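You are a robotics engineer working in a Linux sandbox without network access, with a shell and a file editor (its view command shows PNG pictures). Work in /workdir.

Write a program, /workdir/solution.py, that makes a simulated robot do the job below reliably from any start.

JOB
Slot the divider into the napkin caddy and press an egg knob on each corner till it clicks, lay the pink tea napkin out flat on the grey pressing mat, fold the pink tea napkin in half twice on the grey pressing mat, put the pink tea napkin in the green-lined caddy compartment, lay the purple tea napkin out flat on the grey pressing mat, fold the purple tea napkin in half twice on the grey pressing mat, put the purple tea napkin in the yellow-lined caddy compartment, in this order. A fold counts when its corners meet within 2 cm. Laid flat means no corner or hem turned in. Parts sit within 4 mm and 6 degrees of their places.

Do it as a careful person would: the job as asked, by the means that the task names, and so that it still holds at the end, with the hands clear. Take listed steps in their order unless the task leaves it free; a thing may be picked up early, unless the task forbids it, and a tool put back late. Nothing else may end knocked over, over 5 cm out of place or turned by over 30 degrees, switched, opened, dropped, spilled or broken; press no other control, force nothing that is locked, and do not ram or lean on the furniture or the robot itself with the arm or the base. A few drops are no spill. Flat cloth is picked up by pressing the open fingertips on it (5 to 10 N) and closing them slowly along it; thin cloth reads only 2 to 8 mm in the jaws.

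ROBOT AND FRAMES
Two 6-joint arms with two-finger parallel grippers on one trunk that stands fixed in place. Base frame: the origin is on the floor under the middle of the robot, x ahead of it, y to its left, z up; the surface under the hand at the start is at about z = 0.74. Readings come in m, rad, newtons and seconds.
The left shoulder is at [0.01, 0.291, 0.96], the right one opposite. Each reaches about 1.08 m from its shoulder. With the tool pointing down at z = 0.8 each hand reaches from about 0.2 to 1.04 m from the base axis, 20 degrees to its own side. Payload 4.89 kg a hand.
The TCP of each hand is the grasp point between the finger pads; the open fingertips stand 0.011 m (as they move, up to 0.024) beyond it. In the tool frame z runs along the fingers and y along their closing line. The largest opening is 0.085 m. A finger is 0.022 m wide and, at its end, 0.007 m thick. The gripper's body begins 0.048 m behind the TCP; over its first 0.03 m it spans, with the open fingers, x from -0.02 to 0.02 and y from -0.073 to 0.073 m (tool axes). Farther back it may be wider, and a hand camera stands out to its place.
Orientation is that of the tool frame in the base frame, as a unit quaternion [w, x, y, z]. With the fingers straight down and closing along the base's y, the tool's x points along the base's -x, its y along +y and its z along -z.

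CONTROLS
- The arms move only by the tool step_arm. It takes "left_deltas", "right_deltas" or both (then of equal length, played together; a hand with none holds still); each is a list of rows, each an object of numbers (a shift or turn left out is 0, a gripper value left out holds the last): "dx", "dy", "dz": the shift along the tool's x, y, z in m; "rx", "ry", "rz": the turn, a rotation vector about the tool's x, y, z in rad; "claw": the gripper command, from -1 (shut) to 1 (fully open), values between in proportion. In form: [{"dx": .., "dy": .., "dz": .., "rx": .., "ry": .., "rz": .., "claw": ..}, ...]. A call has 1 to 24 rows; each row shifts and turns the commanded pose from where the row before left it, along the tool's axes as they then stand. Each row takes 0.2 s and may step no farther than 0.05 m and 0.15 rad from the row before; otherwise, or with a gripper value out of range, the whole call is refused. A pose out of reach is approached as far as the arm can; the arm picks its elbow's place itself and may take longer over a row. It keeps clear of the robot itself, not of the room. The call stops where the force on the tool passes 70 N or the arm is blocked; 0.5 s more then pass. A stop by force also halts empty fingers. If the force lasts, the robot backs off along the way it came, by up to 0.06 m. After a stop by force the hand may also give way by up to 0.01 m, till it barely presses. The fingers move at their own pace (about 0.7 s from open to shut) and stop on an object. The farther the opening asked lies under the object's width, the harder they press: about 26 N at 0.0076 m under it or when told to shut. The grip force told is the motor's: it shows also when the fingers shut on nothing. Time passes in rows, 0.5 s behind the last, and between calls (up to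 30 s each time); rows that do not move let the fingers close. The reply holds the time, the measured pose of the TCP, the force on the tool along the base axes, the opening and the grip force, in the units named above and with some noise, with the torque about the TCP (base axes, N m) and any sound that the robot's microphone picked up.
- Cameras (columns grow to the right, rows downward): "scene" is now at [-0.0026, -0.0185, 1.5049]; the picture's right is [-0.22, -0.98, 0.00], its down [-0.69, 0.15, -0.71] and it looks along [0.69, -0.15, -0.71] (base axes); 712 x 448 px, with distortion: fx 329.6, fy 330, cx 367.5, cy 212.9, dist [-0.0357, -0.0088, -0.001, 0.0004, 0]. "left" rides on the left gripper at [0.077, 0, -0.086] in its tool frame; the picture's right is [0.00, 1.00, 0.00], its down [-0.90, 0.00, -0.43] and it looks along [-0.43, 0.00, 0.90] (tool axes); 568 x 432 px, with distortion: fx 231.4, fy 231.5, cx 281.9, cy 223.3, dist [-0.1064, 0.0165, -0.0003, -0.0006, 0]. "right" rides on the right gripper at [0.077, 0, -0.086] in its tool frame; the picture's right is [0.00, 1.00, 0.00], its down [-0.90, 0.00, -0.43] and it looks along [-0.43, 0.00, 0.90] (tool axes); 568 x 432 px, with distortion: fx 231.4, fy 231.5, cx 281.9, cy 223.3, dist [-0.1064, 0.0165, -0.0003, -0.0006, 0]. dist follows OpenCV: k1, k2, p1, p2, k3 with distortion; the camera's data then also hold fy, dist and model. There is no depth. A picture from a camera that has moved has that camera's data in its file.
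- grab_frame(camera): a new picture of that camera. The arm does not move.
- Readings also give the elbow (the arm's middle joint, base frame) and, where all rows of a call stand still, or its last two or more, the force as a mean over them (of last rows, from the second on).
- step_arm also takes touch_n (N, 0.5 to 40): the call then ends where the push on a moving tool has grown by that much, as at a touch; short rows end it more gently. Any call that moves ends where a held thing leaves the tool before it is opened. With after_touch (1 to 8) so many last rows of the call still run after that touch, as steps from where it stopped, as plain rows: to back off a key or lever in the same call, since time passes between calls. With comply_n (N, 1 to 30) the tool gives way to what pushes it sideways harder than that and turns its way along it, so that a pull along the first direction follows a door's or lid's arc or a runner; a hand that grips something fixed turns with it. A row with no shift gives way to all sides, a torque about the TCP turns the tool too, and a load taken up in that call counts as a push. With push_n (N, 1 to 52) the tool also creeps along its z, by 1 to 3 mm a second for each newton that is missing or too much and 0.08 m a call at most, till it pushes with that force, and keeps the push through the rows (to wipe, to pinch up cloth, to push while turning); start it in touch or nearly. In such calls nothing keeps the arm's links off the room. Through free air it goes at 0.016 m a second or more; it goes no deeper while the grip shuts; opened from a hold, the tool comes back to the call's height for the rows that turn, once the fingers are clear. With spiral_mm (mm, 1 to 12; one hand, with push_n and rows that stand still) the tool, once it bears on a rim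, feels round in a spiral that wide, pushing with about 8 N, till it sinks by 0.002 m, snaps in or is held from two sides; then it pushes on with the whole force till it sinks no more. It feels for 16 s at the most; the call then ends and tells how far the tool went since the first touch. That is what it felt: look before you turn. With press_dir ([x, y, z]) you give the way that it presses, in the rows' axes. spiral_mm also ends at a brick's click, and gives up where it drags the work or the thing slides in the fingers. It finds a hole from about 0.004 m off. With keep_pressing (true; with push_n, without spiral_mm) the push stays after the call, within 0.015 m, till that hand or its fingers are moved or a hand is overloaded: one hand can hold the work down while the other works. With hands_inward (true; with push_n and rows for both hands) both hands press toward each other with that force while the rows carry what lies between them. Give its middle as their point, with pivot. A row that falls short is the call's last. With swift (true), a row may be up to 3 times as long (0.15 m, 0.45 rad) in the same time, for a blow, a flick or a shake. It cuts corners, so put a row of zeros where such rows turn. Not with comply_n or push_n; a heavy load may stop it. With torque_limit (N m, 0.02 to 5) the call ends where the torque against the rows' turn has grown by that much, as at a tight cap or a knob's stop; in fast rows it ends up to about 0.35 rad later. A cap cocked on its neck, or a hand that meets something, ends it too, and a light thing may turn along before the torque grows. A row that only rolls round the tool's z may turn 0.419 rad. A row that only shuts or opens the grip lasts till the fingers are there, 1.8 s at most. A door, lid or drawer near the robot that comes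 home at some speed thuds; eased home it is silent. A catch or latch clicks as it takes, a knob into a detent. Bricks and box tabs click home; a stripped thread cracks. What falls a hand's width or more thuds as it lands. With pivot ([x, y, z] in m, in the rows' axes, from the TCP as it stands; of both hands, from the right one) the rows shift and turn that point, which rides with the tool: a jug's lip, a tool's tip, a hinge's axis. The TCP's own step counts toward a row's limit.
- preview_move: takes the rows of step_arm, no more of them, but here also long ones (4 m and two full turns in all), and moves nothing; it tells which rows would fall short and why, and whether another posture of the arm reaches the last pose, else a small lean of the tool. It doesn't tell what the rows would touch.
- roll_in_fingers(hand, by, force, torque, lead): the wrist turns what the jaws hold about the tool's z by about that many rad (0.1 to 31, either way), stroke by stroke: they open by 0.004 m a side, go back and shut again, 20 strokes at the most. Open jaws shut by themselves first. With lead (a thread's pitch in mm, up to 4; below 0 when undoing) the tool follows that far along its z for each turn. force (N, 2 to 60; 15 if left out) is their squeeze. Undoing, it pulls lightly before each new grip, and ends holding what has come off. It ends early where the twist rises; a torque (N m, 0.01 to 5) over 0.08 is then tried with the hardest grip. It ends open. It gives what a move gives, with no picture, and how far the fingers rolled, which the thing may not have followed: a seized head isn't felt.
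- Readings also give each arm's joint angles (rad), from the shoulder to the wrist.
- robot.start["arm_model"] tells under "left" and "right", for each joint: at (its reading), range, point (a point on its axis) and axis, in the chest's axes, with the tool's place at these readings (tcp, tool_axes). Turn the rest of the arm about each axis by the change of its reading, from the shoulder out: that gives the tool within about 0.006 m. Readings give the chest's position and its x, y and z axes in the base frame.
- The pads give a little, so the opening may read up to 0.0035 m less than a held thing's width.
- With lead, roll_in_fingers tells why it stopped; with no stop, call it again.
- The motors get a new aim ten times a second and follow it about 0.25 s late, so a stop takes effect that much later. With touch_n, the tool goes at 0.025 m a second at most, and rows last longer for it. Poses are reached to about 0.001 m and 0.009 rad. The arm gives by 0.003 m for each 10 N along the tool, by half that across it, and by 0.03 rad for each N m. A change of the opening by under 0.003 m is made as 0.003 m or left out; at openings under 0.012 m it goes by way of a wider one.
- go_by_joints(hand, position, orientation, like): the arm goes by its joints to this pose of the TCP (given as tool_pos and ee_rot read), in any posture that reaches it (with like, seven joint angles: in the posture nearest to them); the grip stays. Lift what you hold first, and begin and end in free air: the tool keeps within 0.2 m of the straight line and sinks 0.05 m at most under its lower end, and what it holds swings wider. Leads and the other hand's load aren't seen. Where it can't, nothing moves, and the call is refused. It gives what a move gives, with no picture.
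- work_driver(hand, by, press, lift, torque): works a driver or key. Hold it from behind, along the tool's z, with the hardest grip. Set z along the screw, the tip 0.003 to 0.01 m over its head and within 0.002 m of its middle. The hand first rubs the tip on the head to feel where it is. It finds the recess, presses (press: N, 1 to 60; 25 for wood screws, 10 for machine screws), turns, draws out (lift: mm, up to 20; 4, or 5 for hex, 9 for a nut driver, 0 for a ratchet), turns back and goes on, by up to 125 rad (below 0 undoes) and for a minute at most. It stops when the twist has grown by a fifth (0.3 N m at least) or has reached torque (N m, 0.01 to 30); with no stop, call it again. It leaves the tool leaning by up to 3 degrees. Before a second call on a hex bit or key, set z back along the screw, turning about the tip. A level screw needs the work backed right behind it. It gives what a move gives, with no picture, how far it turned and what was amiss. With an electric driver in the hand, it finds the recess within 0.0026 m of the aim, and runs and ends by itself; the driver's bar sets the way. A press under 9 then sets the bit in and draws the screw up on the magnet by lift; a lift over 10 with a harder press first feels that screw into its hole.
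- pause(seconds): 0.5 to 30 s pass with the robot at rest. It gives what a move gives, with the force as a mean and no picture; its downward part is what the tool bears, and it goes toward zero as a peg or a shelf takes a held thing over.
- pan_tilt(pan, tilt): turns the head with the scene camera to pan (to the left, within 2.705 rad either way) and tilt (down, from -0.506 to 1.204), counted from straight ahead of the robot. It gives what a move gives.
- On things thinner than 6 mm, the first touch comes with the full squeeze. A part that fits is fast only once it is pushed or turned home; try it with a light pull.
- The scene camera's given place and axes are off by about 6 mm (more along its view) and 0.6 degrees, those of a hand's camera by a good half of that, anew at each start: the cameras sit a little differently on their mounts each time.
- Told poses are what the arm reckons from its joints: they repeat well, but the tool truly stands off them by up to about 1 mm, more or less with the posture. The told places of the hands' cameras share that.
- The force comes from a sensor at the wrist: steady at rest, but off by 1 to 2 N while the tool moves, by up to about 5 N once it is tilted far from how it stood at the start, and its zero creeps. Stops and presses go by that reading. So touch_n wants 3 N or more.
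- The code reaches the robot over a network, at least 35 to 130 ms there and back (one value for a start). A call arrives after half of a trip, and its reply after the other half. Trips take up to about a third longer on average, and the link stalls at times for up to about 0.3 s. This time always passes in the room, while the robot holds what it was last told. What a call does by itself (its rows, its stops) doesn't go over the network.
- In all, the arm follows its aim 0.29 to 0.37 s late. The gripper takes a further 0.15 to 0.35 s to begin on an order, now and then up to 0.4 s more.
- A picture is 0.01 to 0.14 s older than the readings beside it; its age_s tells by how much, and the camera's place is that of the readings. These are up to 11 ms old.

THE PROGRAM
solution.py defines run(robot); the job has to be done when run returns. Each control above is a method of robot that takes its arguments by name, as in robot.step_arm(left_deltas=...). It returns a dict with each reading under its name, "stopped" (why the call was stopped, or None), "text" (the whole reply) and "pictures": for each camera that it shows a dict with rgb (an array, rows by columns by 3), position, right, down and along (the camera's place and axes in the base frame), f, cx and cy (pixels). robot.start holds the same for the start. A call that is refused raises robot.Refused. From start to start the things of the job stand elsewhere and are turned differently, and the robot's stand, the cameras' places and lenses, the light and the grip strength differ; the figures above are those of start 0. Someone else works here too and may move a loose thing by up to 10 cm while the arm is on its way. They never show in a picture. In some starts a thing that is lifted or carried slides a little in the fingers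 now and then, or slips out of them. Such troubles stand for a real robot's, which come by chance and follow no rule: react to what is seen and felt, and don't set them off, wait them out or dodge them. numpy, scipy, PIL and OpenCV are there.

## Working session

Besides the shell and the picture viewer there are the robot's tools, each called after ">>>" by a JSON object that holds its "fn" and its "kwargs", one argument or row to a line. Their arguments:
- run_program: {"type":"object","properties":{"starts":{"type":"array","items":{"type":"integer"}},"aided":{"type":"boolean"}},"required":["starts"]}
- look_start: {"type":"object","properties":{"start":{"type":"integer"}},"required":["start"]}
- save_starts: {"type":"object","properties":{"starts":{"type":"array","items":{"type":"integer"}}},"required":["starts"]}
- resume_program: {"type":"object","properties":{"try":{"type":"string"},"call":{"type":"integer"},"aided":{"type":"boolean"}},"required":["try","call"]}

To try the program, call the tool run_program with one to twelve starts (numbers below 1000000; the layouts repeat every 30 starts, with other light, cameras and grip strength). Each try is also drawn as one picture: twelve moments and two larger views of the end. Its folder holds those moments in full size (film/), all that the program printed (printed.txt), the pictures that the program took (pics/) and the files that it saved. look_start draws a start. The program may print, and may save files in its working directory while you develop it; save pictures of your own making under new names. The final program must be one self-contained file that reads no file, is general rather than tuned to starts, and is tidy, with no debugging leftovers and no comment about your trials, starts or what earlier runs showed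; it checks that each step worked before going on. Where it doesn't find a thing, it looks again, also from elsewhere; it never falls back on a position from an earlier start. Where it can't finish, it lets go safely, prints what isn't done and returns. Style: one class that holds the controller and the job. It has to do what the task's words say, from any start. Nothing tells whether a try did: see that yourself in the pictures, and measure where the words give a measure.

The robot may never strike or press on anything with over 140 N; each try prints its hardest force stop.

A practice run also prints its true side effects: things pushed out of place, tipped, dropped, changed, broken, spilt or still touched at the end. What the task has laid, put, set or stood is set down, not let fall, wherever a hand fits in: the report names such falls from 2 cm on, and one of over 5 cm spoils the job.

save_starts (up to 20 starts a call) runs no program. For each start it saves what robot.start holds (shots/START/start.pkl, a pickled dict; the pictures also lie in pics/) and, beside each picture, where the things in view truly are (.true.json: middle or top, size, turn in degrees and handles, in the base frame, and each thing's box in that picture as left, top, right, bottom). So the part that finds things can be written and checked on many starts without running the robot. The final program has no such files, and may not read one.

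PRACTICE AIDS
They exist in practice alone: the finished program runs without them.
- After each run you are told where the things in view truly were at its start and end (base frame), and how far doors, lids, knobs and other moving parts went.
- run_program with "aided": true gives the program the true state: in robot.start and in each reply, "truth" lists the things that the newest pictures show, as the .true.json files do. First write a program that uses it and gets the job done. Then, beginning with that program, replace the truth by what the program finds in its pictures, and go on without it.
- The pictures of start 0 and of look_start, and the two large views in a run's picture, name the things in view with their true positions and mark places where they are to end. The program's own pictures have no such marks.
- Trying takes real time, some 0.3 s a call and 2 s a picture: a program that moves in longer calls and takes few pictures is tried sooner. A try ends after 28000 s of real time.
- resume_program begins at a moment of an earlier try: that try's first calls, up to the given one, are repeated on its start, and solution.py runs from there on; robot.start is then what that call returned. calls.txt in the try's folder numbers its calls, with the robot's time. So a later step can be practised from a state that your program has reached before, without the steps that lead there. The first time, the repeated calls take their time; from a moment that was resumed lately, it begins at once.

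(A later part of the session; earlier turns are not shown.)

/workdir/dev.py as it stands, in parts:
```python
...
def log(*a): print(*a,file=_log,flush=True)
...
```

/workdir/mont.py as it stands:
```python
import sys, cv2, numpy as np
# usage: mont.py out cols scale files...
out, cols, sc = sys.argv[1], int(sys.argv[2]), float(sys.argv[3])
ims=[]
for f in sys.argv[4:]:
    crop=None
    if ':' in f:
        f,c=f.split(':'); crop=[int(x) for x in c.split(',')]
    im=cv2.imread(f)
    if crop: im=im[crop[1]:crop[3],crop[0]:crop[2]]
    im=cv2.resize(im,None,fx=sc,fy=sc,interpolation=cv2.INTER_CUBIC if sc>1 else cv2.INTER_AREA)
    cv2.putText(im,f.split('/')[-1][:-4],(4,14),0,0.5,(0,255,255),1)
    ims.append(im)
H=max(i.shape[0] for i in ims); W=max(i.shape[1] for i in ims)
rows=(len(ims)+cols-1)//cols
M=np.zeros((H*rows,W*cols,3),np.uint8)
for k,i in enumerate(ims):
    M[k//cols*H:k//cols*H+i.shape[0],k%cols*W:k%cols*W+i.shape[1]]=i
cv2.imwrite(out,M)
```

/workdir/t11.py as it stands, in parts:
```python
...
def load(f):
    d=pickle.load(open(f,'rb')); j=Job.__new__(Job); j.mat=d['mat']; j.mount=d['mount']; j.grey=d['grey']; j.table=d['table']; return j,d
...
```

View /workdir/tmp/m.png

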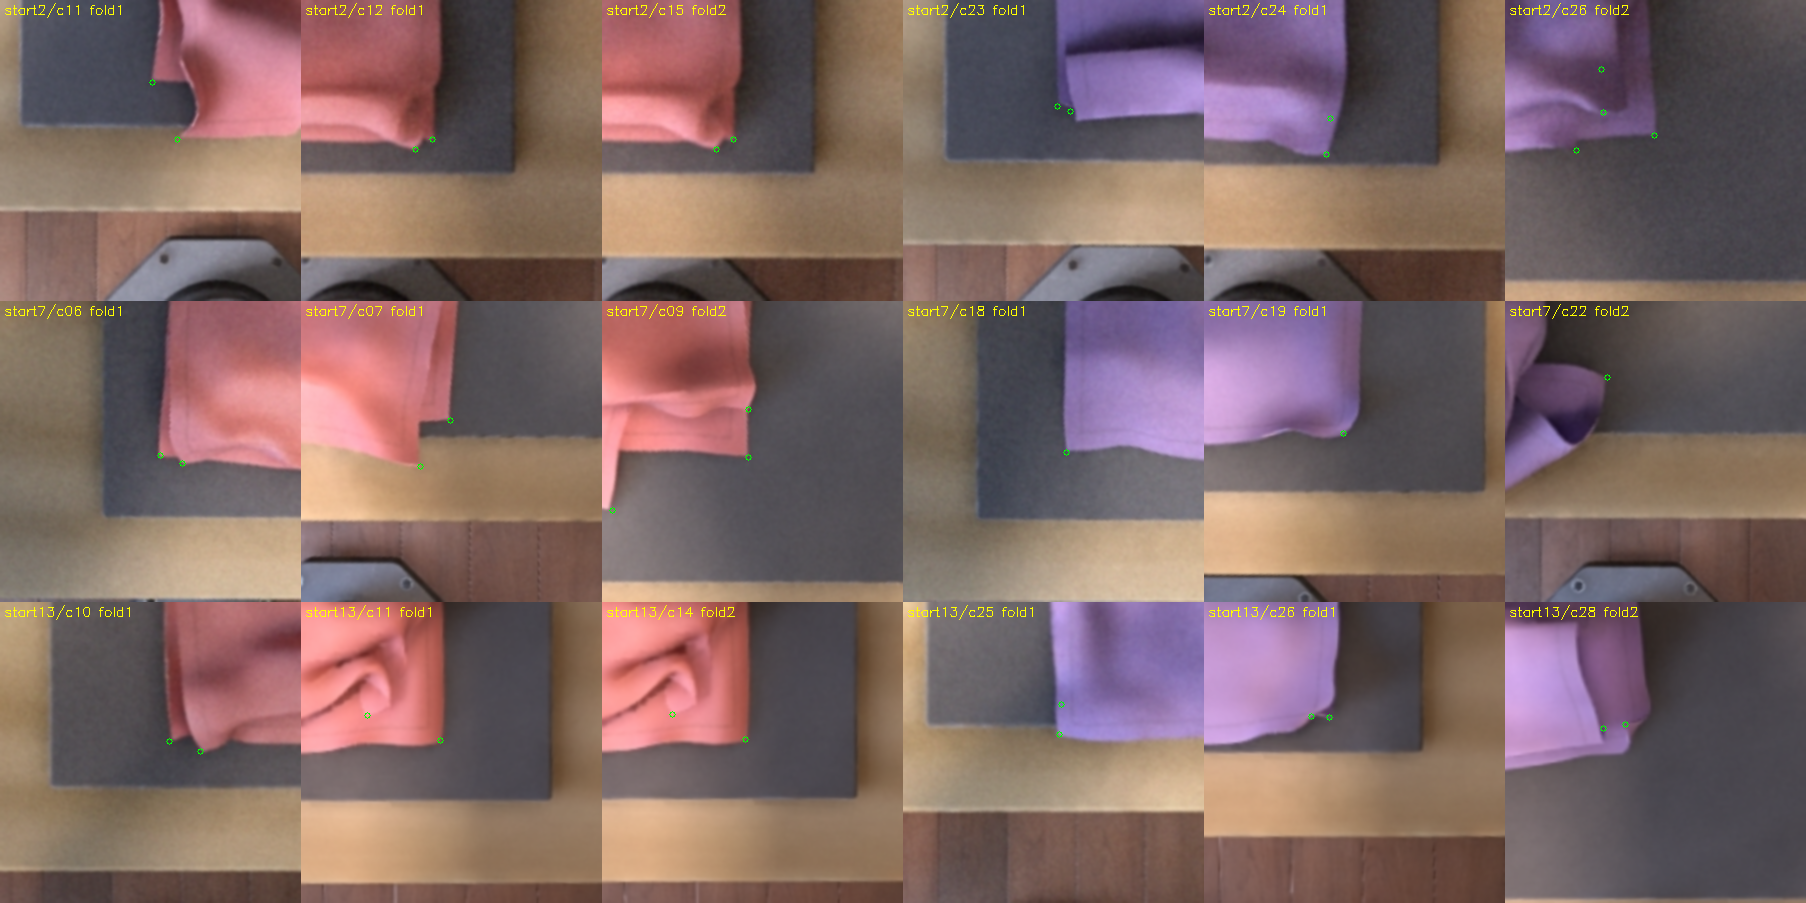

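```bash
cd /workdir; head -c 600 runs/045_start2/calls.txt; echo; cat > t12.py <<'E'
import re,glob,sys,numpy as np,ast
np.set_printoptions(precision=0,suppress=True,linewidth=200)
for d in sorted(glob.glob(f'runs/{sys.argv[1]}_*')):
    L=open(d+'/log.txt').read().split('\n')
    for i,l in enumerate(L):
        if l.startswith('lower'):
            low=np.array(ast.literal_eval(l[6:l.index(' expected')])); held=np.array(ast.literal_eval(l[l.index('held')+5:]))
            T={}
            for m in L[i+1:i+40]:
                if m.startswith('DRAW'): break
                if m.startswith('TRUE'): T[m.split()[1]]=np.array(ast.literal_eval(m[m.index('[['):m.index(']]')+2]))
            M=T['mid']; lo=np.argsort(M[:,0])[:2]; up=np.argsort(M[:,0])[2:]
            lo=lo[np.argsort(-M[lo,1])]; up=up[np.argsort(-M[up,1])]
            print(d[5:],'held',1000*held.ravel())
            for k in (0,1):
                ref=np.append(low[k],.745)
                print('   ','LR'[k],' | '.join('%s lo %s up %s'%(t,1000*(T[t][lo[k]]-ref),1000*(T[t][up[k]]-ref) if t!='mid' else '') for t in T))
E
python3 t12.py 045
```

```text
1 2.9 s step_arm
2 3.0 s grab_frame
3 7.7 s step_arm
4 7.7 s grab_frame
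5 11.4 s step_arm
6 11.5 s grab_frame
7 15.2 s step_arm
8 15.3 s grab_frame
9 19.0 s step_arm
10 23.3 s step_arm
11 23.4 s grab_frame
12 27.1 s step_arm
13 27.1 s grab_frame
14 30.9 s step_arm
15 30.9 s grab_frame
16 34.6 s step_arm
17 35.8 s grab_frame
18 39.4 s step_arm
19 39.4 s grab_frame
20 43.2 s step_arm
21 43.2 s grab_frame
22 47.5 s step_arm
23 47.5 s grab_frame
24 52.5 s step_arm
25 53.6 s step_arm
26 54.7 s step_arm
27 55.8 s step_arm
28 56.9 s step_arm
29 58.2 s step_arm
30 60.9 s step_arm
31 62.0 s step_arm
32
045_start0 held [ -20.  149.  -20. -149.]
    L mid lo [2. 1. 2.] up  | down lo [2. 2. 1.] up [11.  3. 20.]
    R mid lo [ 3. -2.  6.] up  | down lo [ 2. -2.  1.] up [16.  2. 13.]
045_start13 held [ -18.  143.  -18. -143.]
    L mid lo [ 7.  2. 10.] up  | down lo [7. 4. 8.] up [  5. -11.   8.] | fold1 lo [6. 4. 7.] up [ 2. -8.  5.]
    R mid lo [2. 1. 1.] up  | down lo [ 2. -1.  1.] up [12. 27.  2.] | fold1 lo [ 2. -2.  1.] up [12. 27.  2.]
045_start13 held [ -19.  149.  -19. -149.]
    L mid lo [3. 1. 1.] up  | down lo [3. 1. 1.] up [15.  5. 15.] | fold1 lo [3. 1. 1.] up [-9.  2. -1.]
    R mid lo [ 8. -2. 11.] up  | down lo [ 8. -1.  9.] up [20.  5. 12.] | fold1 lo [ 4. -1.  6.] up [4. 6. 8.]
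045_start13 held [-29.  72. -29. -81.]
    L mid lo [ 5.  0. 10.] up  | down lo [ 5.  0. 10.] up [144. -21.   7.] | fold2 lo [ 5.  0. 10.] up [144. -21.   7.]
    R mid lo [13.  1.  6.] up  | down lo [13.  1.  6.] up [28. 13. 10.] | fold2 lo [13.  1.  6.] up [12. 10.  2.]
045_start2 held [ -20.  148.  -20. -148.]
    L mid lo [5. 2. 6.] up  | down lo [4. 2. 5.] up [27. -5.  7.] | fold1 lo [5. 2. 2.] up [-18.  -8.   2.]
    R mid lo [4. 0. 8.] up  | down lo [1. 1. 9.] up [ 2. 15.  7.] | fold1 lo [-2.  1.  6.] up [-6.  8.  1.]
045_start2 held [ -17.  149.  -17. -149.]
    L mid lo [6. 3. 7.] up  | down lo [5. 3. 6.] up [18.  2.  9.] | fold1 lo [3. 4. 3.] up [ 1. -1.  3.]
    R mid lo [ 2. -2.  4.] up  | down lo [ 2. -2.  4.] up [ 6. 10. 25.] | fold1 lo [ 2. -2.  3.] up [-12.  -1.  16.]
045_start2 held [-30.  72. -30. -81.]
    L mid lo [  13. -130.   10.] up  | down lo [  13. -130.   10.] up [  36. -133.   19.] | fold2 lo [  10. -130.    9.] up [  25. -140.    5.]
    R mid lo [-0. -1.  1.] up  | down lo [-0. -1.  1.] up [31. 18.  8.] | fold2 lo [-2. -1.  1.] up [24. 20.  2.]
045_start20 held [ -19.  146.  -19. -146.]
    L mid lo [6. 2. 6.] up  | down lo [5. 2. 6.] up [12. -2. 23.]
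    R mid lo [ 4. -0.  9.] up  | down lo [ 4. -0.  9.] up [-1. 13. 12.]
045_start5 held [ -21.  150.  -21. -150.]
    L mid lo [11.  4. 13.] up  | down lo [9. 5. 8.] up [15.  6. 10.]
    R mid lo [12. -1.  1.] up  | down lo [12. -1.  1.] up [31. -4.  8.]
045_start7 held [ -16.  145.  -16. -145.]
    L mid lo [3. 0. 2.] up  | down lo [3. 0. 1.] up [  1. -16.   1.] | fold1 lo [2. 0. 1.] up [-1. -9.  1.]
    R mid lo [ 4. -2.  4.] up  | down lo [ 3. -2.  1.] up [ 6.  4. 20.] | fold1 lo [ 2. -3.  1.] up [-16.   9.   7.]
045_start7 held [-29.  66. -29. -75.]
    L mid lo [ -18. -118.    4.] up  | down lo [ -18. -118.    4.] up [ 86. -67.   9.] | fold2 lo [ -19. -119.    3.] up [ 88. -67.   6.]
    R mid lo [ 3. -3.  1.] up  | down lo [ 3. -3.  1.] up [26.  0.  6.] | fold2 lo [ 2. -3.  1.] up [21. -3.  2.]
```

```bash
cd /workdir; n=$(grep -n "^DRAW 27" runs/045_start13/log.txt | cut -d: -f1); tail -n +$n runs/045_start13/log.txt | cut -c1-200 | head -24; grep -c . runs/045_start13/calls.txt; awk '$2>925 && $2<965 && $4=="grab_frame"' runs/045_start13/calls.txt;  n=$(grep -n "^DRAW 8" runs/045_start7/log.txt | cut -d: -f1); tail -n +$n runs/045_start7/log.txt | cut -c1-200 | head -20
```

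```text
DRAW 27 purple spread 0.50 (0.51, 0.762, [[0.56, -0.022, 0.744], [0.577, -0.304, 0.753], [0.577, -0.311, 0.751], [0.572, -0.023, 0.746]]) {'left': [0.69, -0.01, -3.1, 0.15], 'right': [0.58, -0.02, 0.0
  . t=928.4/1417 n24 l 0.7435 0.1006 0.8394 f+0.4+0.0-0.1 o36.3 g0 r 0.5234 -0.1517 0.8406 f-0.3-0.4+0.2 o36.3 g0  ['stops so far: 1']
  . t=930.1/1418 n5 l 0.6934 -0.0220 0.8003 f+0.0-0.7+0.0 o36.3 g0 r 0.5740 -0.0293 0.8017 f-0.3+0.2+0.4 o36.3 g0  ['stops so far: 1']
  . t=931.2/1419 n2 l 0.6930 -0.0221 0.7720 f+0.3-0.6+0.0 o36.3 g0 r 0.5732 -0.0290 0.7725 f-0.1-0.3+0.3 o36.3 g0  ['stops so far: 1']
  . t=932.5/1423 n3 l 0.6928 -0.0220 0.7706 f-0.4+0.7+11.0 o36.7 g2 r 0.5739 -0.0283 0.7698 f-3.2+0.8+10.5 o37.1 g1 {'push_n': 10.0} ['stops so far: 1']
  . t=933.7/1426 n2 l 0.6937 -0.0273 0.7710 f-1.5+8.5+12.0 o19.1 g4 r 0.5749 -0.0339 0.7709 f-1.8+6.6+8.8 o18.7 g3 {'push_n': 10.0} ['stops so far: 1']
  . t=935.8/1432 n4 l 0.6937 -0.0396 0.7714 f-2.1+2.8+7.9 o8.6 g40 r 0.5755 -0.0452 0.7705 f-0.5+3.4+9.4 o2.0 g15 {'push_n': 10.0} ['stops so far: 1']
  . t=937.0/1435 n2 l 0.6929 -0.0402 0.7775 f-0.1-0.3-1.0 o8.6 g40 r 0.5753 -0.0472 0.7768 f-0.3-0.4-0.3 o2.0 g15  ['stops so far: 1']
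BITE (0.036, 0.005, 0.075, 10.0, 0.03) {'left': (0.0086, 39.6), 'right': (0.002, 15.2)}
  . t=941.7/1448 n20 l 0.4789 -0.0984 0.8444 f+0.0+0.0-0.5 o8.6 g40 r 0.4794 -0.2182 0.8433 f-0.6+0.0+0.7 o2.0 g15  ['stops so far: 1']
  . t=946.0/1461 n18 l 0.7859 -0.0985 0.8850 f-0.2-0.1-0.2 o8.6 g40 r 0.7859 -0.2175 0.8853 f+0.1-0.2+0.2 o2.0 g16  ['stops so far: 1']
lower [[0.5757458617483867, -0.003191013553896449], [0.6197458617483868, -0.24819101355389644]] expected 0.6327458617483868 -0.15819101355389645 held [[-0.029097686367776193, 0.07175558559924304], [-0
TRUE mid [[0.788, -0.231, 0.86], [0.633, -0.247, 0.751], [0.581, -0.003, 0.755], [0.766, -0.027, 0.754]] 0.51 0.874 sides 190 250 187 231 diag 325 257
  . t=949.6/1478 n13 l 0.6057 -0.1080 0.7737 f-0.9+2.8-0.6 o8.2 g39 r 0.6272 -0.2250 0.7732 f-0.7+1.5+0.0 o2.0 g15  ['stops so far: 1']
TRUE down [[0.648, -0.235, 0.755], [0.633, -0.247, 0.751], [0.581, -0.003, 0.755], [0.72, -0.024, 0.752]] 0.4 0.773 sides 20 250 141 223 diag 241 239
  . t=951.2/1483 n1 l 0.6058 -0.1080 0.7736 f-0.8+3.1-1.0 o15.2 g0 r 0.6272 -0.2250 0.7731 f-0.4+0.9+0.1 o15.2 g0  ['stops so far: 1']
  . t=952.4/1485 n2 l 0.5762 -0.1070 0.8000 f-1.3+2.7-1.3 o15.2 g0 r 0.5998 -0.2360 0.8000 f-0.4+1.1-0.2 o15.2 g0  ['stops so far: 1']
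  . t=957.1/1488 n20 l 0.4619 0.5602 1.0807 f-0.3-0.6-1.3 o15.2 g0  ['stops so far: 1']
  . t=961.4/1491 n18 r 0.8073 -0.1490 1.0712 f-0.2-0.8-0.2 o84.6 g0  ['stops so far: 1']
TRUE fold2 [[0.632, -0.238, 0.747], [0.633, -0.247, 0.751], [0.581, -0.003, 0.755], [0.72, -0.024, 0.752]] 0.4 0.773 sides 10 250 141 231 diag 241 239
box [0.2704 0.1616]
  . t=964.2/1494 n9 r 0.6857 -0.2558 0.8383 f-0.1-0.4+0.3 o84.6 g0  ['stops so far: 1']
  . t=968.2/1497 n16 r 0.8843 -0.4032 0.9485 f-0.2-0.1-0.4 o84.6 g0  ['stops so far: 1']
  . t=972.3/1501 n16 r 0.4589 -0.5608 1.0771 f+0.2-0.2-0.1 o84.6 g0  ['stops so far: 1']
464
436 946.1 s grab_frame
437 946.2 s grab_frame
439 949.7 s grab_frame
444 961.5 s grab_frame
446 964.3 s grab_frame
DRAW 8 pink spread 0.50 (0.5, 0.76, [[0.488, 0.109, 0.746], [0.47, -0.183, 0.746], [0.452, -0.171, 0.752], [0.485, 0.1, 0.746]]) {'left': [0.61, 0.11, -0.07, -0.27], 'right': [0.51, 0.11, -0.07, 0.27]
  . t=408.4/665 n19 l 0.6204 0.0966 0.7984 f+0.5-0.2+0.2 o36.0 g0 r 0.5077 0.1021 0.8001 f+0.1-0.5+0.5 o35.7 g0  
  . t=409.5/666 n2 l 0.6214 0.0963 0.7715 f-0.3-0.9+5.9 o36.4 g0 r 0.5074 0.1024 0.7721 f-0.4-1.4+4.4 o35.7 g0  
  . t=410.8/669 n3 l 0.6213 0.0968 0.7711 f+0.2+0.1+9.4 o36.7 g1 r 0.5075 0.1031 0.7716 f-2.8-0.4+8.2 o36.4 g1 {'push_n': 10.0} 
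  . t=412.5/673 n2 l 0.6214 0.0918 0.7719 f+0.6+9.0+11.5 o21.3 g4 r 0.5079 0.0965 0.7727 f+0.8+6.0+7.7 o19.2 g3 {'push_n': 10.0} 
  . t=414.6/680 n4 l 0.6201 0.0795 0.7717 f+0.4+2.8+9.1 o3.5 g10 r 0.5077 0.0866 0.7725 f-0.5+5.4+9.3 o8.8 g30 {'push_n': 10.0} 
  . t=415.9/683 n3 l 0.6200 0.0794 0.7717 f+1.1+3.9+9.8 o3.5 g10 r 0.5077 0.0866 0.7725 f-0.4+5.2+9.4 o8.8 g29 {'push_n': 10.0} 
  . t=417.0/687 n2 l 0.6191 0.0786 0.7782 f+0.1-0.1-0.8 o3.5 g9 r 0.5074 0.0840 0.7779 f+0.3+0.0+0.7 o8.0 g27  
BITE (0.036, 0.005, 0.075, 10.0, 0.03) {'left': (0.0035, 9.0), 'right': (0.008, 27.4)}
  . t=421.9/703 n21 l 0.3703 -0.0012 0.8447 f+0.5-0.4+0.6 o3.2 g9 r 0.3725 -0.1134 0.8441 f-0.1-0.2+0.3 o8.0 g27  
  . t=426.4/719 n19 l 0.6860 -0.0002 0.8856 f+0.5-0.4+0.4 o3.2 g9 r 0.6884 -0.1138 0.8849 f+0.3+0.2+0.0 o8.0 g28  
lower [[0.5120083747408071, 0.040519672039239785], [0.5120083747408071, -0.12948032796076023]] expected 0.5330083747408071 -0.05748032796076022 held [[-0.028793579045195306, 0.0655979298091566], [-0.0
TRUE mid [[0.651, -0.017, 0.765], [0.494, -0.077, 0.749], [0.515, -0.132, 0.746], [0.681, -0.13, 0.862]] 0.35 0.875 sides 169 59 203 152 diag 179 225
  . t=429.7/734 n12 l 0.5229 0.0020 0.7747 f+1.1-1.1+1.3 o3.2 g8 r 0.5258 -0.1121 0.7739 f+0.1-0.7+0.7 o8.0 g28  
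TRUE down [[0.598, -0.026, 0.754], [0.494, -0.077, 0.749], [0.515, -0.132, 0.746], [0.538, -0.129, 0.751]] 0.29 0.77 sides 116 59 24 119 diag 135 68
  . t=431.0/740 n1 l 0.5230 0.0020 0.7747 f+0.8-1.2+1.3 o15.0 g0 r 0.5258 -0.1121 0.7737 f+0.0-0.4+0.8 o14.7 g0  
  . t=432.2/742 n2 l 0.4947 0.0120 0.8002 f+0.8-1.6+0.3 o15.0 g0 r 0.4975 -0.1223 0.7997 f+0.9+0.0+0.8 o14.7 g0  
  . t=436.7/745 n19 l 0.4606 0.5608 1.0795 f+0.3-0.4+0.3 o15.0 g0  
  . t=440.6/749 n16 r 0.7144 -0.0347 1.0691 f-0.3+0.2-0.1 o84.7 g0  
TRUE fold2 [[0.6, -0.026, 0.751], [0.493, -0.078, 0.748], [0.514, -0.132, 0.746], [0.533, -0.132, 0.747]] 0.29 0.769 sides 119 58 19 125 diag 137 67
```

```bash
cd /workdir; for x in "2 13" "13 12" "0 2" "13 3"; do set -- $x; n=$(grep -n "^DRAW $2 " runs/045_start$1/log.txt | cut -d: -f1); echo "== $x"; tail -n +$n runs/045_start$1/log.txt | sed -E 's/.*\]\]\) //' | cut -c1-260 | head -3; done; cat runs/045_*/log.txt | grep -oE "\[.*(meet|blocked|stopped|reach).*" | sed -E 's/[0-9]+/N/g' | cut -c1-130 | sort | uniq -c | sort -rn | head -20
```

```text
== 2 13
{'left': [0.55, 0.13, -3.13, 0.15], 'right': [0.43, 0.13, 0.01, 0.15]} ('fold', True)
  . t=635.7/1044 n24 l 0.2597 0.4440 0.9729 f+0.1+0.3-0.2 o36.0 g0 r 0.4220 -0.3056 0.9672 f-0.4-1.4+0.9 o36.3 g0  ["left hand out of reach, approached as far as the arm can: row 12 (row 12: the arm would meet the robot's body; short by "]
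  . t=637.0/1045 n1 l 0.2597 0.4441 0.9729 f+0.2+0.4-0.1 o14.9 g0 r 0.4221 -0.3054 0.9673 f-0.2-1.5+0.5 o15.2 g0  
== 13 12
{'left': [0.7, -0.01, -3.2, 0.15], 'right': [0.6, -0.01, -0.06, 0.15]} ('fold', True)
  . t=526.6/768 n24 l 0.2330 0.3120 0.8888 f+0.8+0.3-0.6 o35.9 g0 r 0.5331 -0.2116 0.8809 f-0.3-0.2+0.5 o35.9 g0  ["left hand out of reach, approached as far as the arm can: row 21 (row 21: the arm would meet the robot's body; short by ", 'stops so far: 1']
  . t=528.1/769 n1 l 0.2332 0.3119 0.8889 f+0.8+0.4-0.7 o14.8 g0 r 0.5330 -0.2119 0.8807 f-0.5-0.5+0.4 o15.2 g0  ['stops so far: 1']
== 0 2
{'left': [0.67, -0.17, -0.23, 0.0], 'right': [0.89, -0.21, 2.91, 0.0]} (-1.3379825136881625, True)
  . t=325.4/479 n24 l 0.6217 -0.0674 0.8400 f-0.5+0.6-0.5 o35.9 g0 r 0.3815 -0.2978 0.8404 f-0.4-0.2-0.3 o35.7 g0  
  . t=328.2/483 n13 l 0.6598 -0.1664 0.8396 f-0.4+0.2-0.7 o35.9 g0 r 0.8258 -0.2287 0.8405 f-0.6-0.7-0.3 o35.7 g0  ['left hand out of reach, approached as far as the arm can: row 10 (row 10: the arm would meet the other arm; short by 0.0', 'right hand out of r
== 13 3
{'left': [0.67, -0.3, 0.17, 0.27], 'right': [0.87, -0.26, 0.17, -0.27]} (-1.7440419932472615, True)
  . t=311.1/473 n23 l 0.6187 -0.1986 0.8408 f-0.1+1.2-0.5 o26.1 g0 r 0.8893 -0.3354 0.8405 f-0.3-0.5+0.0 o26.5 g0  ['left hand out of reach, approached as far as the arm can: row 19 (row 19: the arm would meet the other arm; short by 0.0', 'right hand out of r
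  . t=313.5/475 n1 l 0.6187 -0.1994 0.8412 f-0.1+1.5-1.0 o15.2 g0 r 0.8893 -0.3354 0.8405 f-0.4-0.5+0.1 o15.2 g0  
     90 ["right hand out of reach, approached as far as the arm can: row N (row N: the arm would meet the robot's body; short by N"]
     73 ['stopped in row N (right hand): TOUCH']
     16 ['stopped in row N (right hand): the held thing left the tool']
      5 ['stopped in row N (left hand): the held thing left the tool']
      5 ['left hand out of reach, approached as far as the arm can: row N (row N: the arm would meet the other arm; short by N.N']
      4 ['left hand out of reach, approached as far as the arm can: row N (row N: the arm would meet the other arm; short by N.N', 'right 
      3 ['right hand out of reach, approached as far as the arm can: row N (row N: the arm would meet the other arm; short by N.N']
      3 ['heard: snap', 'stopped in row N (right hand): TOUCH']
      3 ["left hand out of reach, approached as far as the arm can: row N (row N: the arm would meet the robot's body; short by "]
      2 [-N.N, N.N, N.N], 'spiral_mm': N} ['the right tool went since the first touch: [-N.N, -N.N, -N.N]', 'stopped in row N (right hand)
      2 ['stops so far: N, the hardest at N N', 'stopped in row N (right hand): TOUCH']
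      2 ["left hand out of reach, approached as far as the arm can: row N (row N: the arm would meet the robot's body; short by ", 'stops 
      1 [N.N, N.N, N.N], 'spiral_mm': N} ['the right tool went since the first touch: [-N.N, N.N, -N.N]', 'heard: snap', 'stopped in row N
      1 [N.N, -N.N, N.N], 'spiral_mm': N} ['the right tool went since the first touch: [N.N, N.N, N.N]', 'stopped in row N (right hand): t
      1 [N.N, -N.N, N.N], 'spiral_mm': N} ['the right tool went since the first touch: [-N.N, N.N, -N.N]', 'stopped in row N (right hand):
      1 [N.N, -N.N, N.N], 'spiral_mm': N} ['the right tool went since the first touch: [-N.N, -N.N, -N.N]', 'stopped in row N (right hand)
      1 [-N.N, N.N, N.N], 'spiral_mm': N} ['the right tool went since the first touch: [N.N, N.N, -N.N]', 'stopped in row N (right hand): 
      1 [-N.N, N.N, N.N], 'spiral_mm': N} ['the right tool went since the first touch: [-N.N, -N.N, -N.N]', 'heard: snap', 'stopped in row
      1 ['stops so far: N, the hardest at N N', 'stopped in row N (right hand): the force on the tool passed its limit at N N (the reading
      1 ['stops so far: N', 'stopped in row N (left hand): the arm was blocked (arm near the other arm)']
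```

```bash
cd /workdir
for s in 8 28; do echo == $s; grep -vE "^CAL" runs/045_start$s/log.txt | awk 'NR>14' | grep -E "^egg|^div|push_n|touch_n|STUCK|left the tool|heard" | sed -E 's/np\.float64//g; s/([0-9]\.[0-9]{4})[0-9]+/\1/g; s/.press_dir.: \[[^]]*\]//' | cut -c1-190 | head -34; done
```

```text
== 8
  . t=67.8/77 n1 r 0.8446 -0.4022 0.8042 f-0.1-0.6+0.2 o9.9 g33 {'touch_n': 5.0} ['stopped in row 1 (right hand): TOUCH']
  . t=69.5/79 n5 r 0.8447 -0.4022 0.8041 f-1.8-0.4+7.0 o9.9 g33 {'push_n': 8.0, } 
  . t=70.8/81 n3 r 0.8449 -0.4022 0.8041 f-3.9-0.5+14.2 o9.9 g33 {'push_n': 15.0, } 
egg [0.6217 0.0566] [0.0125 0.0125] grip [-0.0003 -0.      0.0153] taken 31.5 carried 27.5 peg [ 1.0392 -0.3104] [0.0013 0.0002] 0.0 0.3
  . t=100.2/115 n1 r 0.6181 0.0541 0.7739 f+0.6-0.4+1.2 o25.0 g32 {'touch_n': 3.0} ['stopped in row 1 (right hand): TOUCH']
egg [0.6223 0.0567] [0.0125 0.0122] grip [ 0.0001 -0.      0.0158] taken 9.0 carried 26.5 peg [ 1.0394 -0.3105] [0.0016 0.0005] 0.0 0.3
  . t=127.8/147 n1 r 0.6185 0.0546 0.7747 f+0.2+0.3+0.3 o25.0 g33 {'touch_n': 3.0} ['stopped in row 1 (right hand): TOUCH']
egg [0.6228 0.0569] [0.0125 0.0125] grip [-0.0003 -0.      0.0159] taken 31.0 carried 26.5 peg [ 1.0395 -0.3105] [0.0017 0.0003] 0.0 0.3
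  . t=155.8/178 n1 r 0.6189 0.0544 0.7747 f-0.4-0.5+0.6 o24.3 g33 {'touch_n': 3.0} ['stopped in row 1 (right hand): TOUCH']
egg [0.6238 0.0564] [0.0125 0.0125] grip [-0.0002  0.      0.0158] taken 11.0 carried 26.5 peg [ 1.0394 -0.31  ] [0.0017 0.0007] 0.0 0.3
  . t=185.7/210 n1 r 0.6208 0.0559 0.7765 f-0.3-0.7-0.9 o24.0 g33 {'touch_n': 3.0} 
egg [0.6225 0.0582] [0.0125 0.0121] grip [-0.0001 -0.      0.0157] taken 9.5 carried 25.5 peg [ 1.0396 -0.3102] [0.0021 0.001 ] 0.0 0.3
  . t=213.3/246 n1 r 0.6184 0.0565 0.7749 f-0.5-0.2+0.6 o23.7 g33 {'touch_n': 3.0} ['stopped in row 1 (right hand): TOUCH']
STUCK an egg knob did not click on
== 28
  . t=62.6/71 n11 r 0.8499 -0.4749 0.8319 f+0.0+0.3-0.1 o0.0 g25  ['stopped in row 11 (right hand): the held thing left the tool']
  . t=76.4/86 n2 r 0.8504 -0.4739 0.7924 f-0.4+0.3+1.0 o0.0 g27 {'touch_n': 4.0} ['stopped in row 2 (right hand): TOUCH']
divider [ 0.8507 -0.4741 -1.1949] 0.7679 caddy [ 0.8507 -0.4741 -2.7657]
  . t=88.7/98 n2 r 0.8505 -0.4737 0.7926 f-0.6+0.5+2.3 o0.0 g27 {'touch_n': 4.0} 
divider [ 0.8504 -0.474  -1.1945] 0.7681 caddy [ 0.8504 -0.474  -2.7653]
  . t=101.2/113 n2 r 0.8508 -0.4733 0.7926 f+0.3+0.4+0.5 o0.0 g27 {'touch_n': 4.0} ['stopped in row 2 (right hand): TOUCH']
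divider [ 0.8504 -0.4741 -1.1947] 0.7681 caddy [ 0.8504 -0.4741 -2.7655]
  . t=113.5/126 n2 r 0.8510 -0.4745 0.7926 f-0.1-0.1+2.4 o0.0 g27 {'touch_n': 4.0} 
divider [ 0.8506 -0.4742 -1.1947] 0.7681 caddy [ 0.8506 -0.4742 -2.7655]
  . t=125.7/140 n2 r 0.8505 -0.4742 0.7921 f+0.4+0.6+1.4 o0.0 g27 {'touch_n': 4.0} 
divider [ 0.8505 -0.4741 -1.1942] 0.7676 caddy [ 0.8505 -0.4741 -2.7649]
STUCK the divider does not sit in its slots
```

```bash
cd /workdir; grep -E "^egg|^div|touch_n|STUCK|left the tool|heard|limit" runs/045_start24/log.txt | sed -E 's/np\.float64//g; s/([0-9]\.[0-9]{4})[0-9]+/\1/g; s/.press_dir.: \[[^]]*\]//' | cut -c1-210 | head -30; grep -c "left the tool" runs/045_*/log.txt | tr '\n' ' '; grep -h -B1 "left the tool" runs/045_start{1,17,20,27}/log.txt | cut -c1-180 | head -30; awk '$2>80 && $2<126 && $4=="grab_frame"' runs/045_start8/calls.txt | tr '\n' ';'
```

```text
divider [ 0.7012 -0.1568  1.7671] 0.797 caddy [ 0.7646 -0.5541  0.0363]
  . t=66.2/76 n1 r 0.7650 -0.5533 0.8082 f-0.1+0.1+0.6 o10.1 g35 {'touch_n': 5.0} ['stopped in row 1 (right hand): TOUCH']
  . t=76.1/89 n1 r 0.7664 -0.5546 0.8089 f-1.2+0.1+0.0 o10.1 g35 {'touch_n': 5.0} ['stopped in row 1 (right hand): TOUCH']
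  . t=86.4/103 n1 r 0.7628 -0.5544 0.8281 f-0.7-0.2+1.4 o10.1 g35 {'touch_n': 5.0} ['stopped in row 1 (right hand): TOUCH']
  . t=109.6/133 n2 r 0.7644 -0.5539 0.8280 f-0.4-0.5+0.0 o0.0 g25 {'touch_n': 4.0} ['stopped in row 2 (right hand): TOUCH']
egg [ 0.6061 -0.2042] [0.0125 0.0125] grip [0.0001 0.     0.0153] taken 25.5 carried 24.5 peg [ 0.9583 -0.4629] [ 0.0011 -0.0011] 0.0 0.0
  . t=139.7/172 n1 r 0.9579 -0.4627 0.8066 f-0.9-0.1-2.9 o24.5 g35 {'touch_n': 4.0} ['heard: snap', 'stopped in row 1 (right hand): TOUCH']
egg [ 0.5189 -0.2036] [0.0125 0.0125] grip [-0.0004  0.      0.0148] taken 27.5 carried 28.5 peg [ 0.9651 -0.6311] [0.0016 0.0005] 0.0 0.1
  . t=171.1/210 n1 r 0.9632 -0.6308 0.8024 f-0.5-0.1+1.4 o23.9 g35 {'touch_n': 4.0} ['stopped in row 1 (right hand): TOUCH']
  . t=173.7/213 n3 r 0.9638 -0.6302 0.7970 f-2.7+1.1+19.6 o23.6 g35 {'push_n': 28.0, } ['heard: snap']
egg [ 0.6669 -0.3763] [0.0165 0.0119] grip [0.0006 0.     0.0151] taken 18.0 carried 16.5 peg [ 0.5674 -0.4782] [ 0.0019 -0.0022] 0.0 0.0
  . t=200.0/245 n1 r 0.5683 -0.4785 0.8137 f-1.2-0.7+1.0 o31.7 g35 {'touch_n': 4.0} ['stopped in row 1 (right hand): TOUCH']
  . t=209.6/260 n3 r 0.5708 -0.4779 0.8206 f-1.5+0.0-0.4 o0.0 g28 {'push_n': 28.0, , 'spiral_mm': 4} ['the right tool went since the first touch: [0.0024, 0.0009, 0.007]', 'stopped in row 3 (right hand): the he
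  . t=227.8/281 n2 r 0.6194 -0.4958 0.7876 f-2.0-1.3+2.7 o46.1 g0  ['stops so far: 1, the hardest at 70 N', 'stopped in row 2 (right hand): the force on the tool passed its limit at 70 N (the readings are from 
egg [ 0.6168 -0.4978] [0.0177 0.0126] grip [-0.0001 -0.      0.015 ] taken 28.5 carried 26.5 peg [ 0.564  -0.4695] [ 0.0013 -0.0011] 0.0 0.0
  . t=259.5/319 n1 r 0.5638 -0.4692 0.8061 f-0.9-0.5+1.3 o32.0 g35 {'touch_n': 4.0} ['stops so far: 1, the hardest at 70 N', 'stopped in row 1 (right hand): TOUCH']
  . t=265.0/326 n2 r 0.5644 -0.4695 0.8341 f-0.5-1.1+0.0 o46.1 g0  ['heard: thud, thud', 'stops so far: 1, the hardest at 70 N']
egg [ 0.7621 -0.2457] [0.0125 0.0125] grip [-0.0004  0.      0.0147] taken 28.0 carried 27.0 peg [ 0.5642 -0.4697] [ 0.0014 -0.0026] 0.0 0.0
  . t=293.1/363 n1 r 0.5642 -0.4698 0.8058 f-0.4-0.7+0.2 o23.9 g35 {'touch_n': 4.0} ['stops so far: 1, the hardest at 70 N', 'stopped in row 1 (right hand): TOUCH']
  . t=295.7/367 n3 r 0.5642 -0.4692 0.7976 f-3.7+1.7+18.7 o23.6 g35 {'push_n': 28.0, } ['heard: snap', 'stops so far: 1, the hardest at 70 N']
STUCK no loose egg knob was found
runs/045_start0/log.txt:3 runs/045_start1/log.txt:2 runs/045_start13/log.txt:1 runs/045_start17/log.txt:0 runs/045_start2/log.txt:1 runs/045_start20/log.txt:4 runs/045_start24/log.txt:1 runs/045_start27/log.txt:1 runs/045_start28/log.txt:1 runs/045_start5/log.txt:3 runs/045_start7/log.txt:5 runs/045_start8/log.txt:0 BITE (0.026, 0.006, 0.03, 10.0, 0.03) {'left': (0.0008, 9.5), 'right': (0.0012, 37.2)}
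  . t=401.1/688 n21 l 0.3938 0.0955 0.9683 f+0.5-1.2+0.1 o0.0 g1 r 0.5597 0.0029 0.9713 f-0.3-1.2-0.2 o1.2 g38  ['stopped in row 6 (left hand): the held thing left the tool']
--
  . t=622.0/1038 n4 l 0.4229 0.0722 0.7711 f-0.4-0.1+0.7 o1.6 g38 r 0.6422 0.0723 0.7700 f-2.1+3.0+11.6 o0.0 g31 {'push_n': 10.0} 
  . t=623.2/1040 n2 l 0.4232 0.0722 0.7771 f+0.5-1.4-0.8 o1.6 g38 r 0.6418 0.0697 0.7757 f-0.5-1.1+0.1 o0.0 g30  ['stopped in row 2 (right hand): the held thing left the tool']
--
  . t=186.9/254 n1 r 0.8478 -0.5856 0.8282 f-0.3+0.1+2.6 o0.0 g17  
  . t=187.8/254 n2 r 0.8477 -0.5845 0.8419 f-0.3-0.1-1.3 o0.0 g22  ['stopped in row 2 (right hand): the held thing left the tool']
--
  . t=237.9/315 n1 r 0.8391 -0.4169 0.8281 f+0.3+0.4+2.8 o0.0 g17  
  . t=238.8/317 n2 r 0.8388 -0.4171 0.8420 f+0.5+0.3-0.6 o0.0 g21  ['stopped in row 2 (right hand): the held thing left the tool']
--
  . t=511.6/844 n3 l 0.5303 -0.0059 0.7700 f+0.0+3.3+10.2 o1.7 g23 r 0.7395 -0.0382 0.7702 f+1.6+4.9+9.8 o6.7 g8 {'push_n': 10.0} 
  . t=512.8/847 n2 l 0.5294 -0.0065 0.7756 f-0.5+0.2+0.0 o1.7 g23 r 0.7388 -0.0407 0.7759 f-0.1+0.4-0.7 o0.0 g22  ['stopped in row 2 (right hand): the held thing left the tool']
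--
  . t=582.5/937 n3 l 0.4798 0.0204 0.7700 f-2.6+3.3+11.5 o1.7 g24 r 0.6895 0.0266 0.7702 f-0.3+4.3+10.1 o7.2 g4 {'push_n': 10.0} 
  . t=583.7/941 n2 l 0.4790 0.0202 0.7763 f-0.5+0.1-0.3 o1.7 g24 r 0.6900 0.0239 0.7754 f-0.6+0.3-0.3 o0.0 g12  ['stopped in row 2 (right hand): the held thing left the tool']
--
  . t=451.6/745 n4 l 0.7671 0.1537 0.7697 f+0.9+0.5+10.4 o1.8 g45 r 0.7507 -0.0307 0.7698 f+3.4+0.2+9.8 o0.0 g36 {'push_n': 10.0} 
  . t=452.7/747 n2 l 0.7654 0.1535 0.7747 f-0.2-0.1-0.5 o1.8 g45 r 0.7483 -0.0310 0.7755 f-0.3+0.5-0.3 o0.0 g36  ['stopped in row 2 (right hand): the held thing left the tool']
43 82.1 s grab_frame;50 90.6 s grab_frame;52 94.6 s grab_frame;58 106.2 s grab_frame;60 109.9 s grab_frame;62 112.4 s grab_frame;66 118.1 s grab_frame;68 122.1 s grab_frame;
```

```bash
cd /workdir; cp -r src tmp/src_045; python3 - <<'E'
import json,glob
for s in range(30):
    t=json.load(open(glob.glob(f'shots/{s}/pics/*scene.true.json')[0])); t=t if isinstance(t,list) else t.get('things',t)
    z=[round((x.get('centre') or x.get('top'))[2],3) for x in t if 'egg' in x['name']]
    if len(set(z))>1 or len(z)<4: print(s,z)
print([x for x in t if 'egg' in x['name'] or 'divider' in x['name']][:2])
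E
ls runs/045_start28/pics | tail -4; ls runs/045_start24/pics | awk -F_ '$1>225 && $1<245' | grep png; python3 mont.py tmp/m.png 3 1.0 runs/045_start28/pics/$(ls runs/045_start28/pics | grep png | tail -1) $(ls runs/045_start24/pics/*.png | awk -F/ '{n=substr($4,1,3)+0} n>225 && n<241' | tail -5)
```

```text
24 [0.76, 0.76, 0.76, 0.751]
[{'name': 'caddy divider', 'centre': [0.607, -0.044, 0.771], 'size': [0.196, 0.01, 0.052], 'yaw': -76.0, 'tilt': 0, 'foot_top_z': [0.745, 0.797], 'box': [326, 205, 393, 231]}, {'name': 'egg knob', 'centre': [0.535, 0.036, 0.76], 'size': [0.025, 0.024, 0.031], 'yaw': 136.0, 'tilt': 0, 'foot_top_z': [0.745, 0.776], 'box': [328, 234, 337, 245]}]
062_right.json
062_right.png
068_right.json
068_right.png
226_right.png
228_right.png
230_right.png
232_right.png
235_right.png
238_left.png
240_left.png
```

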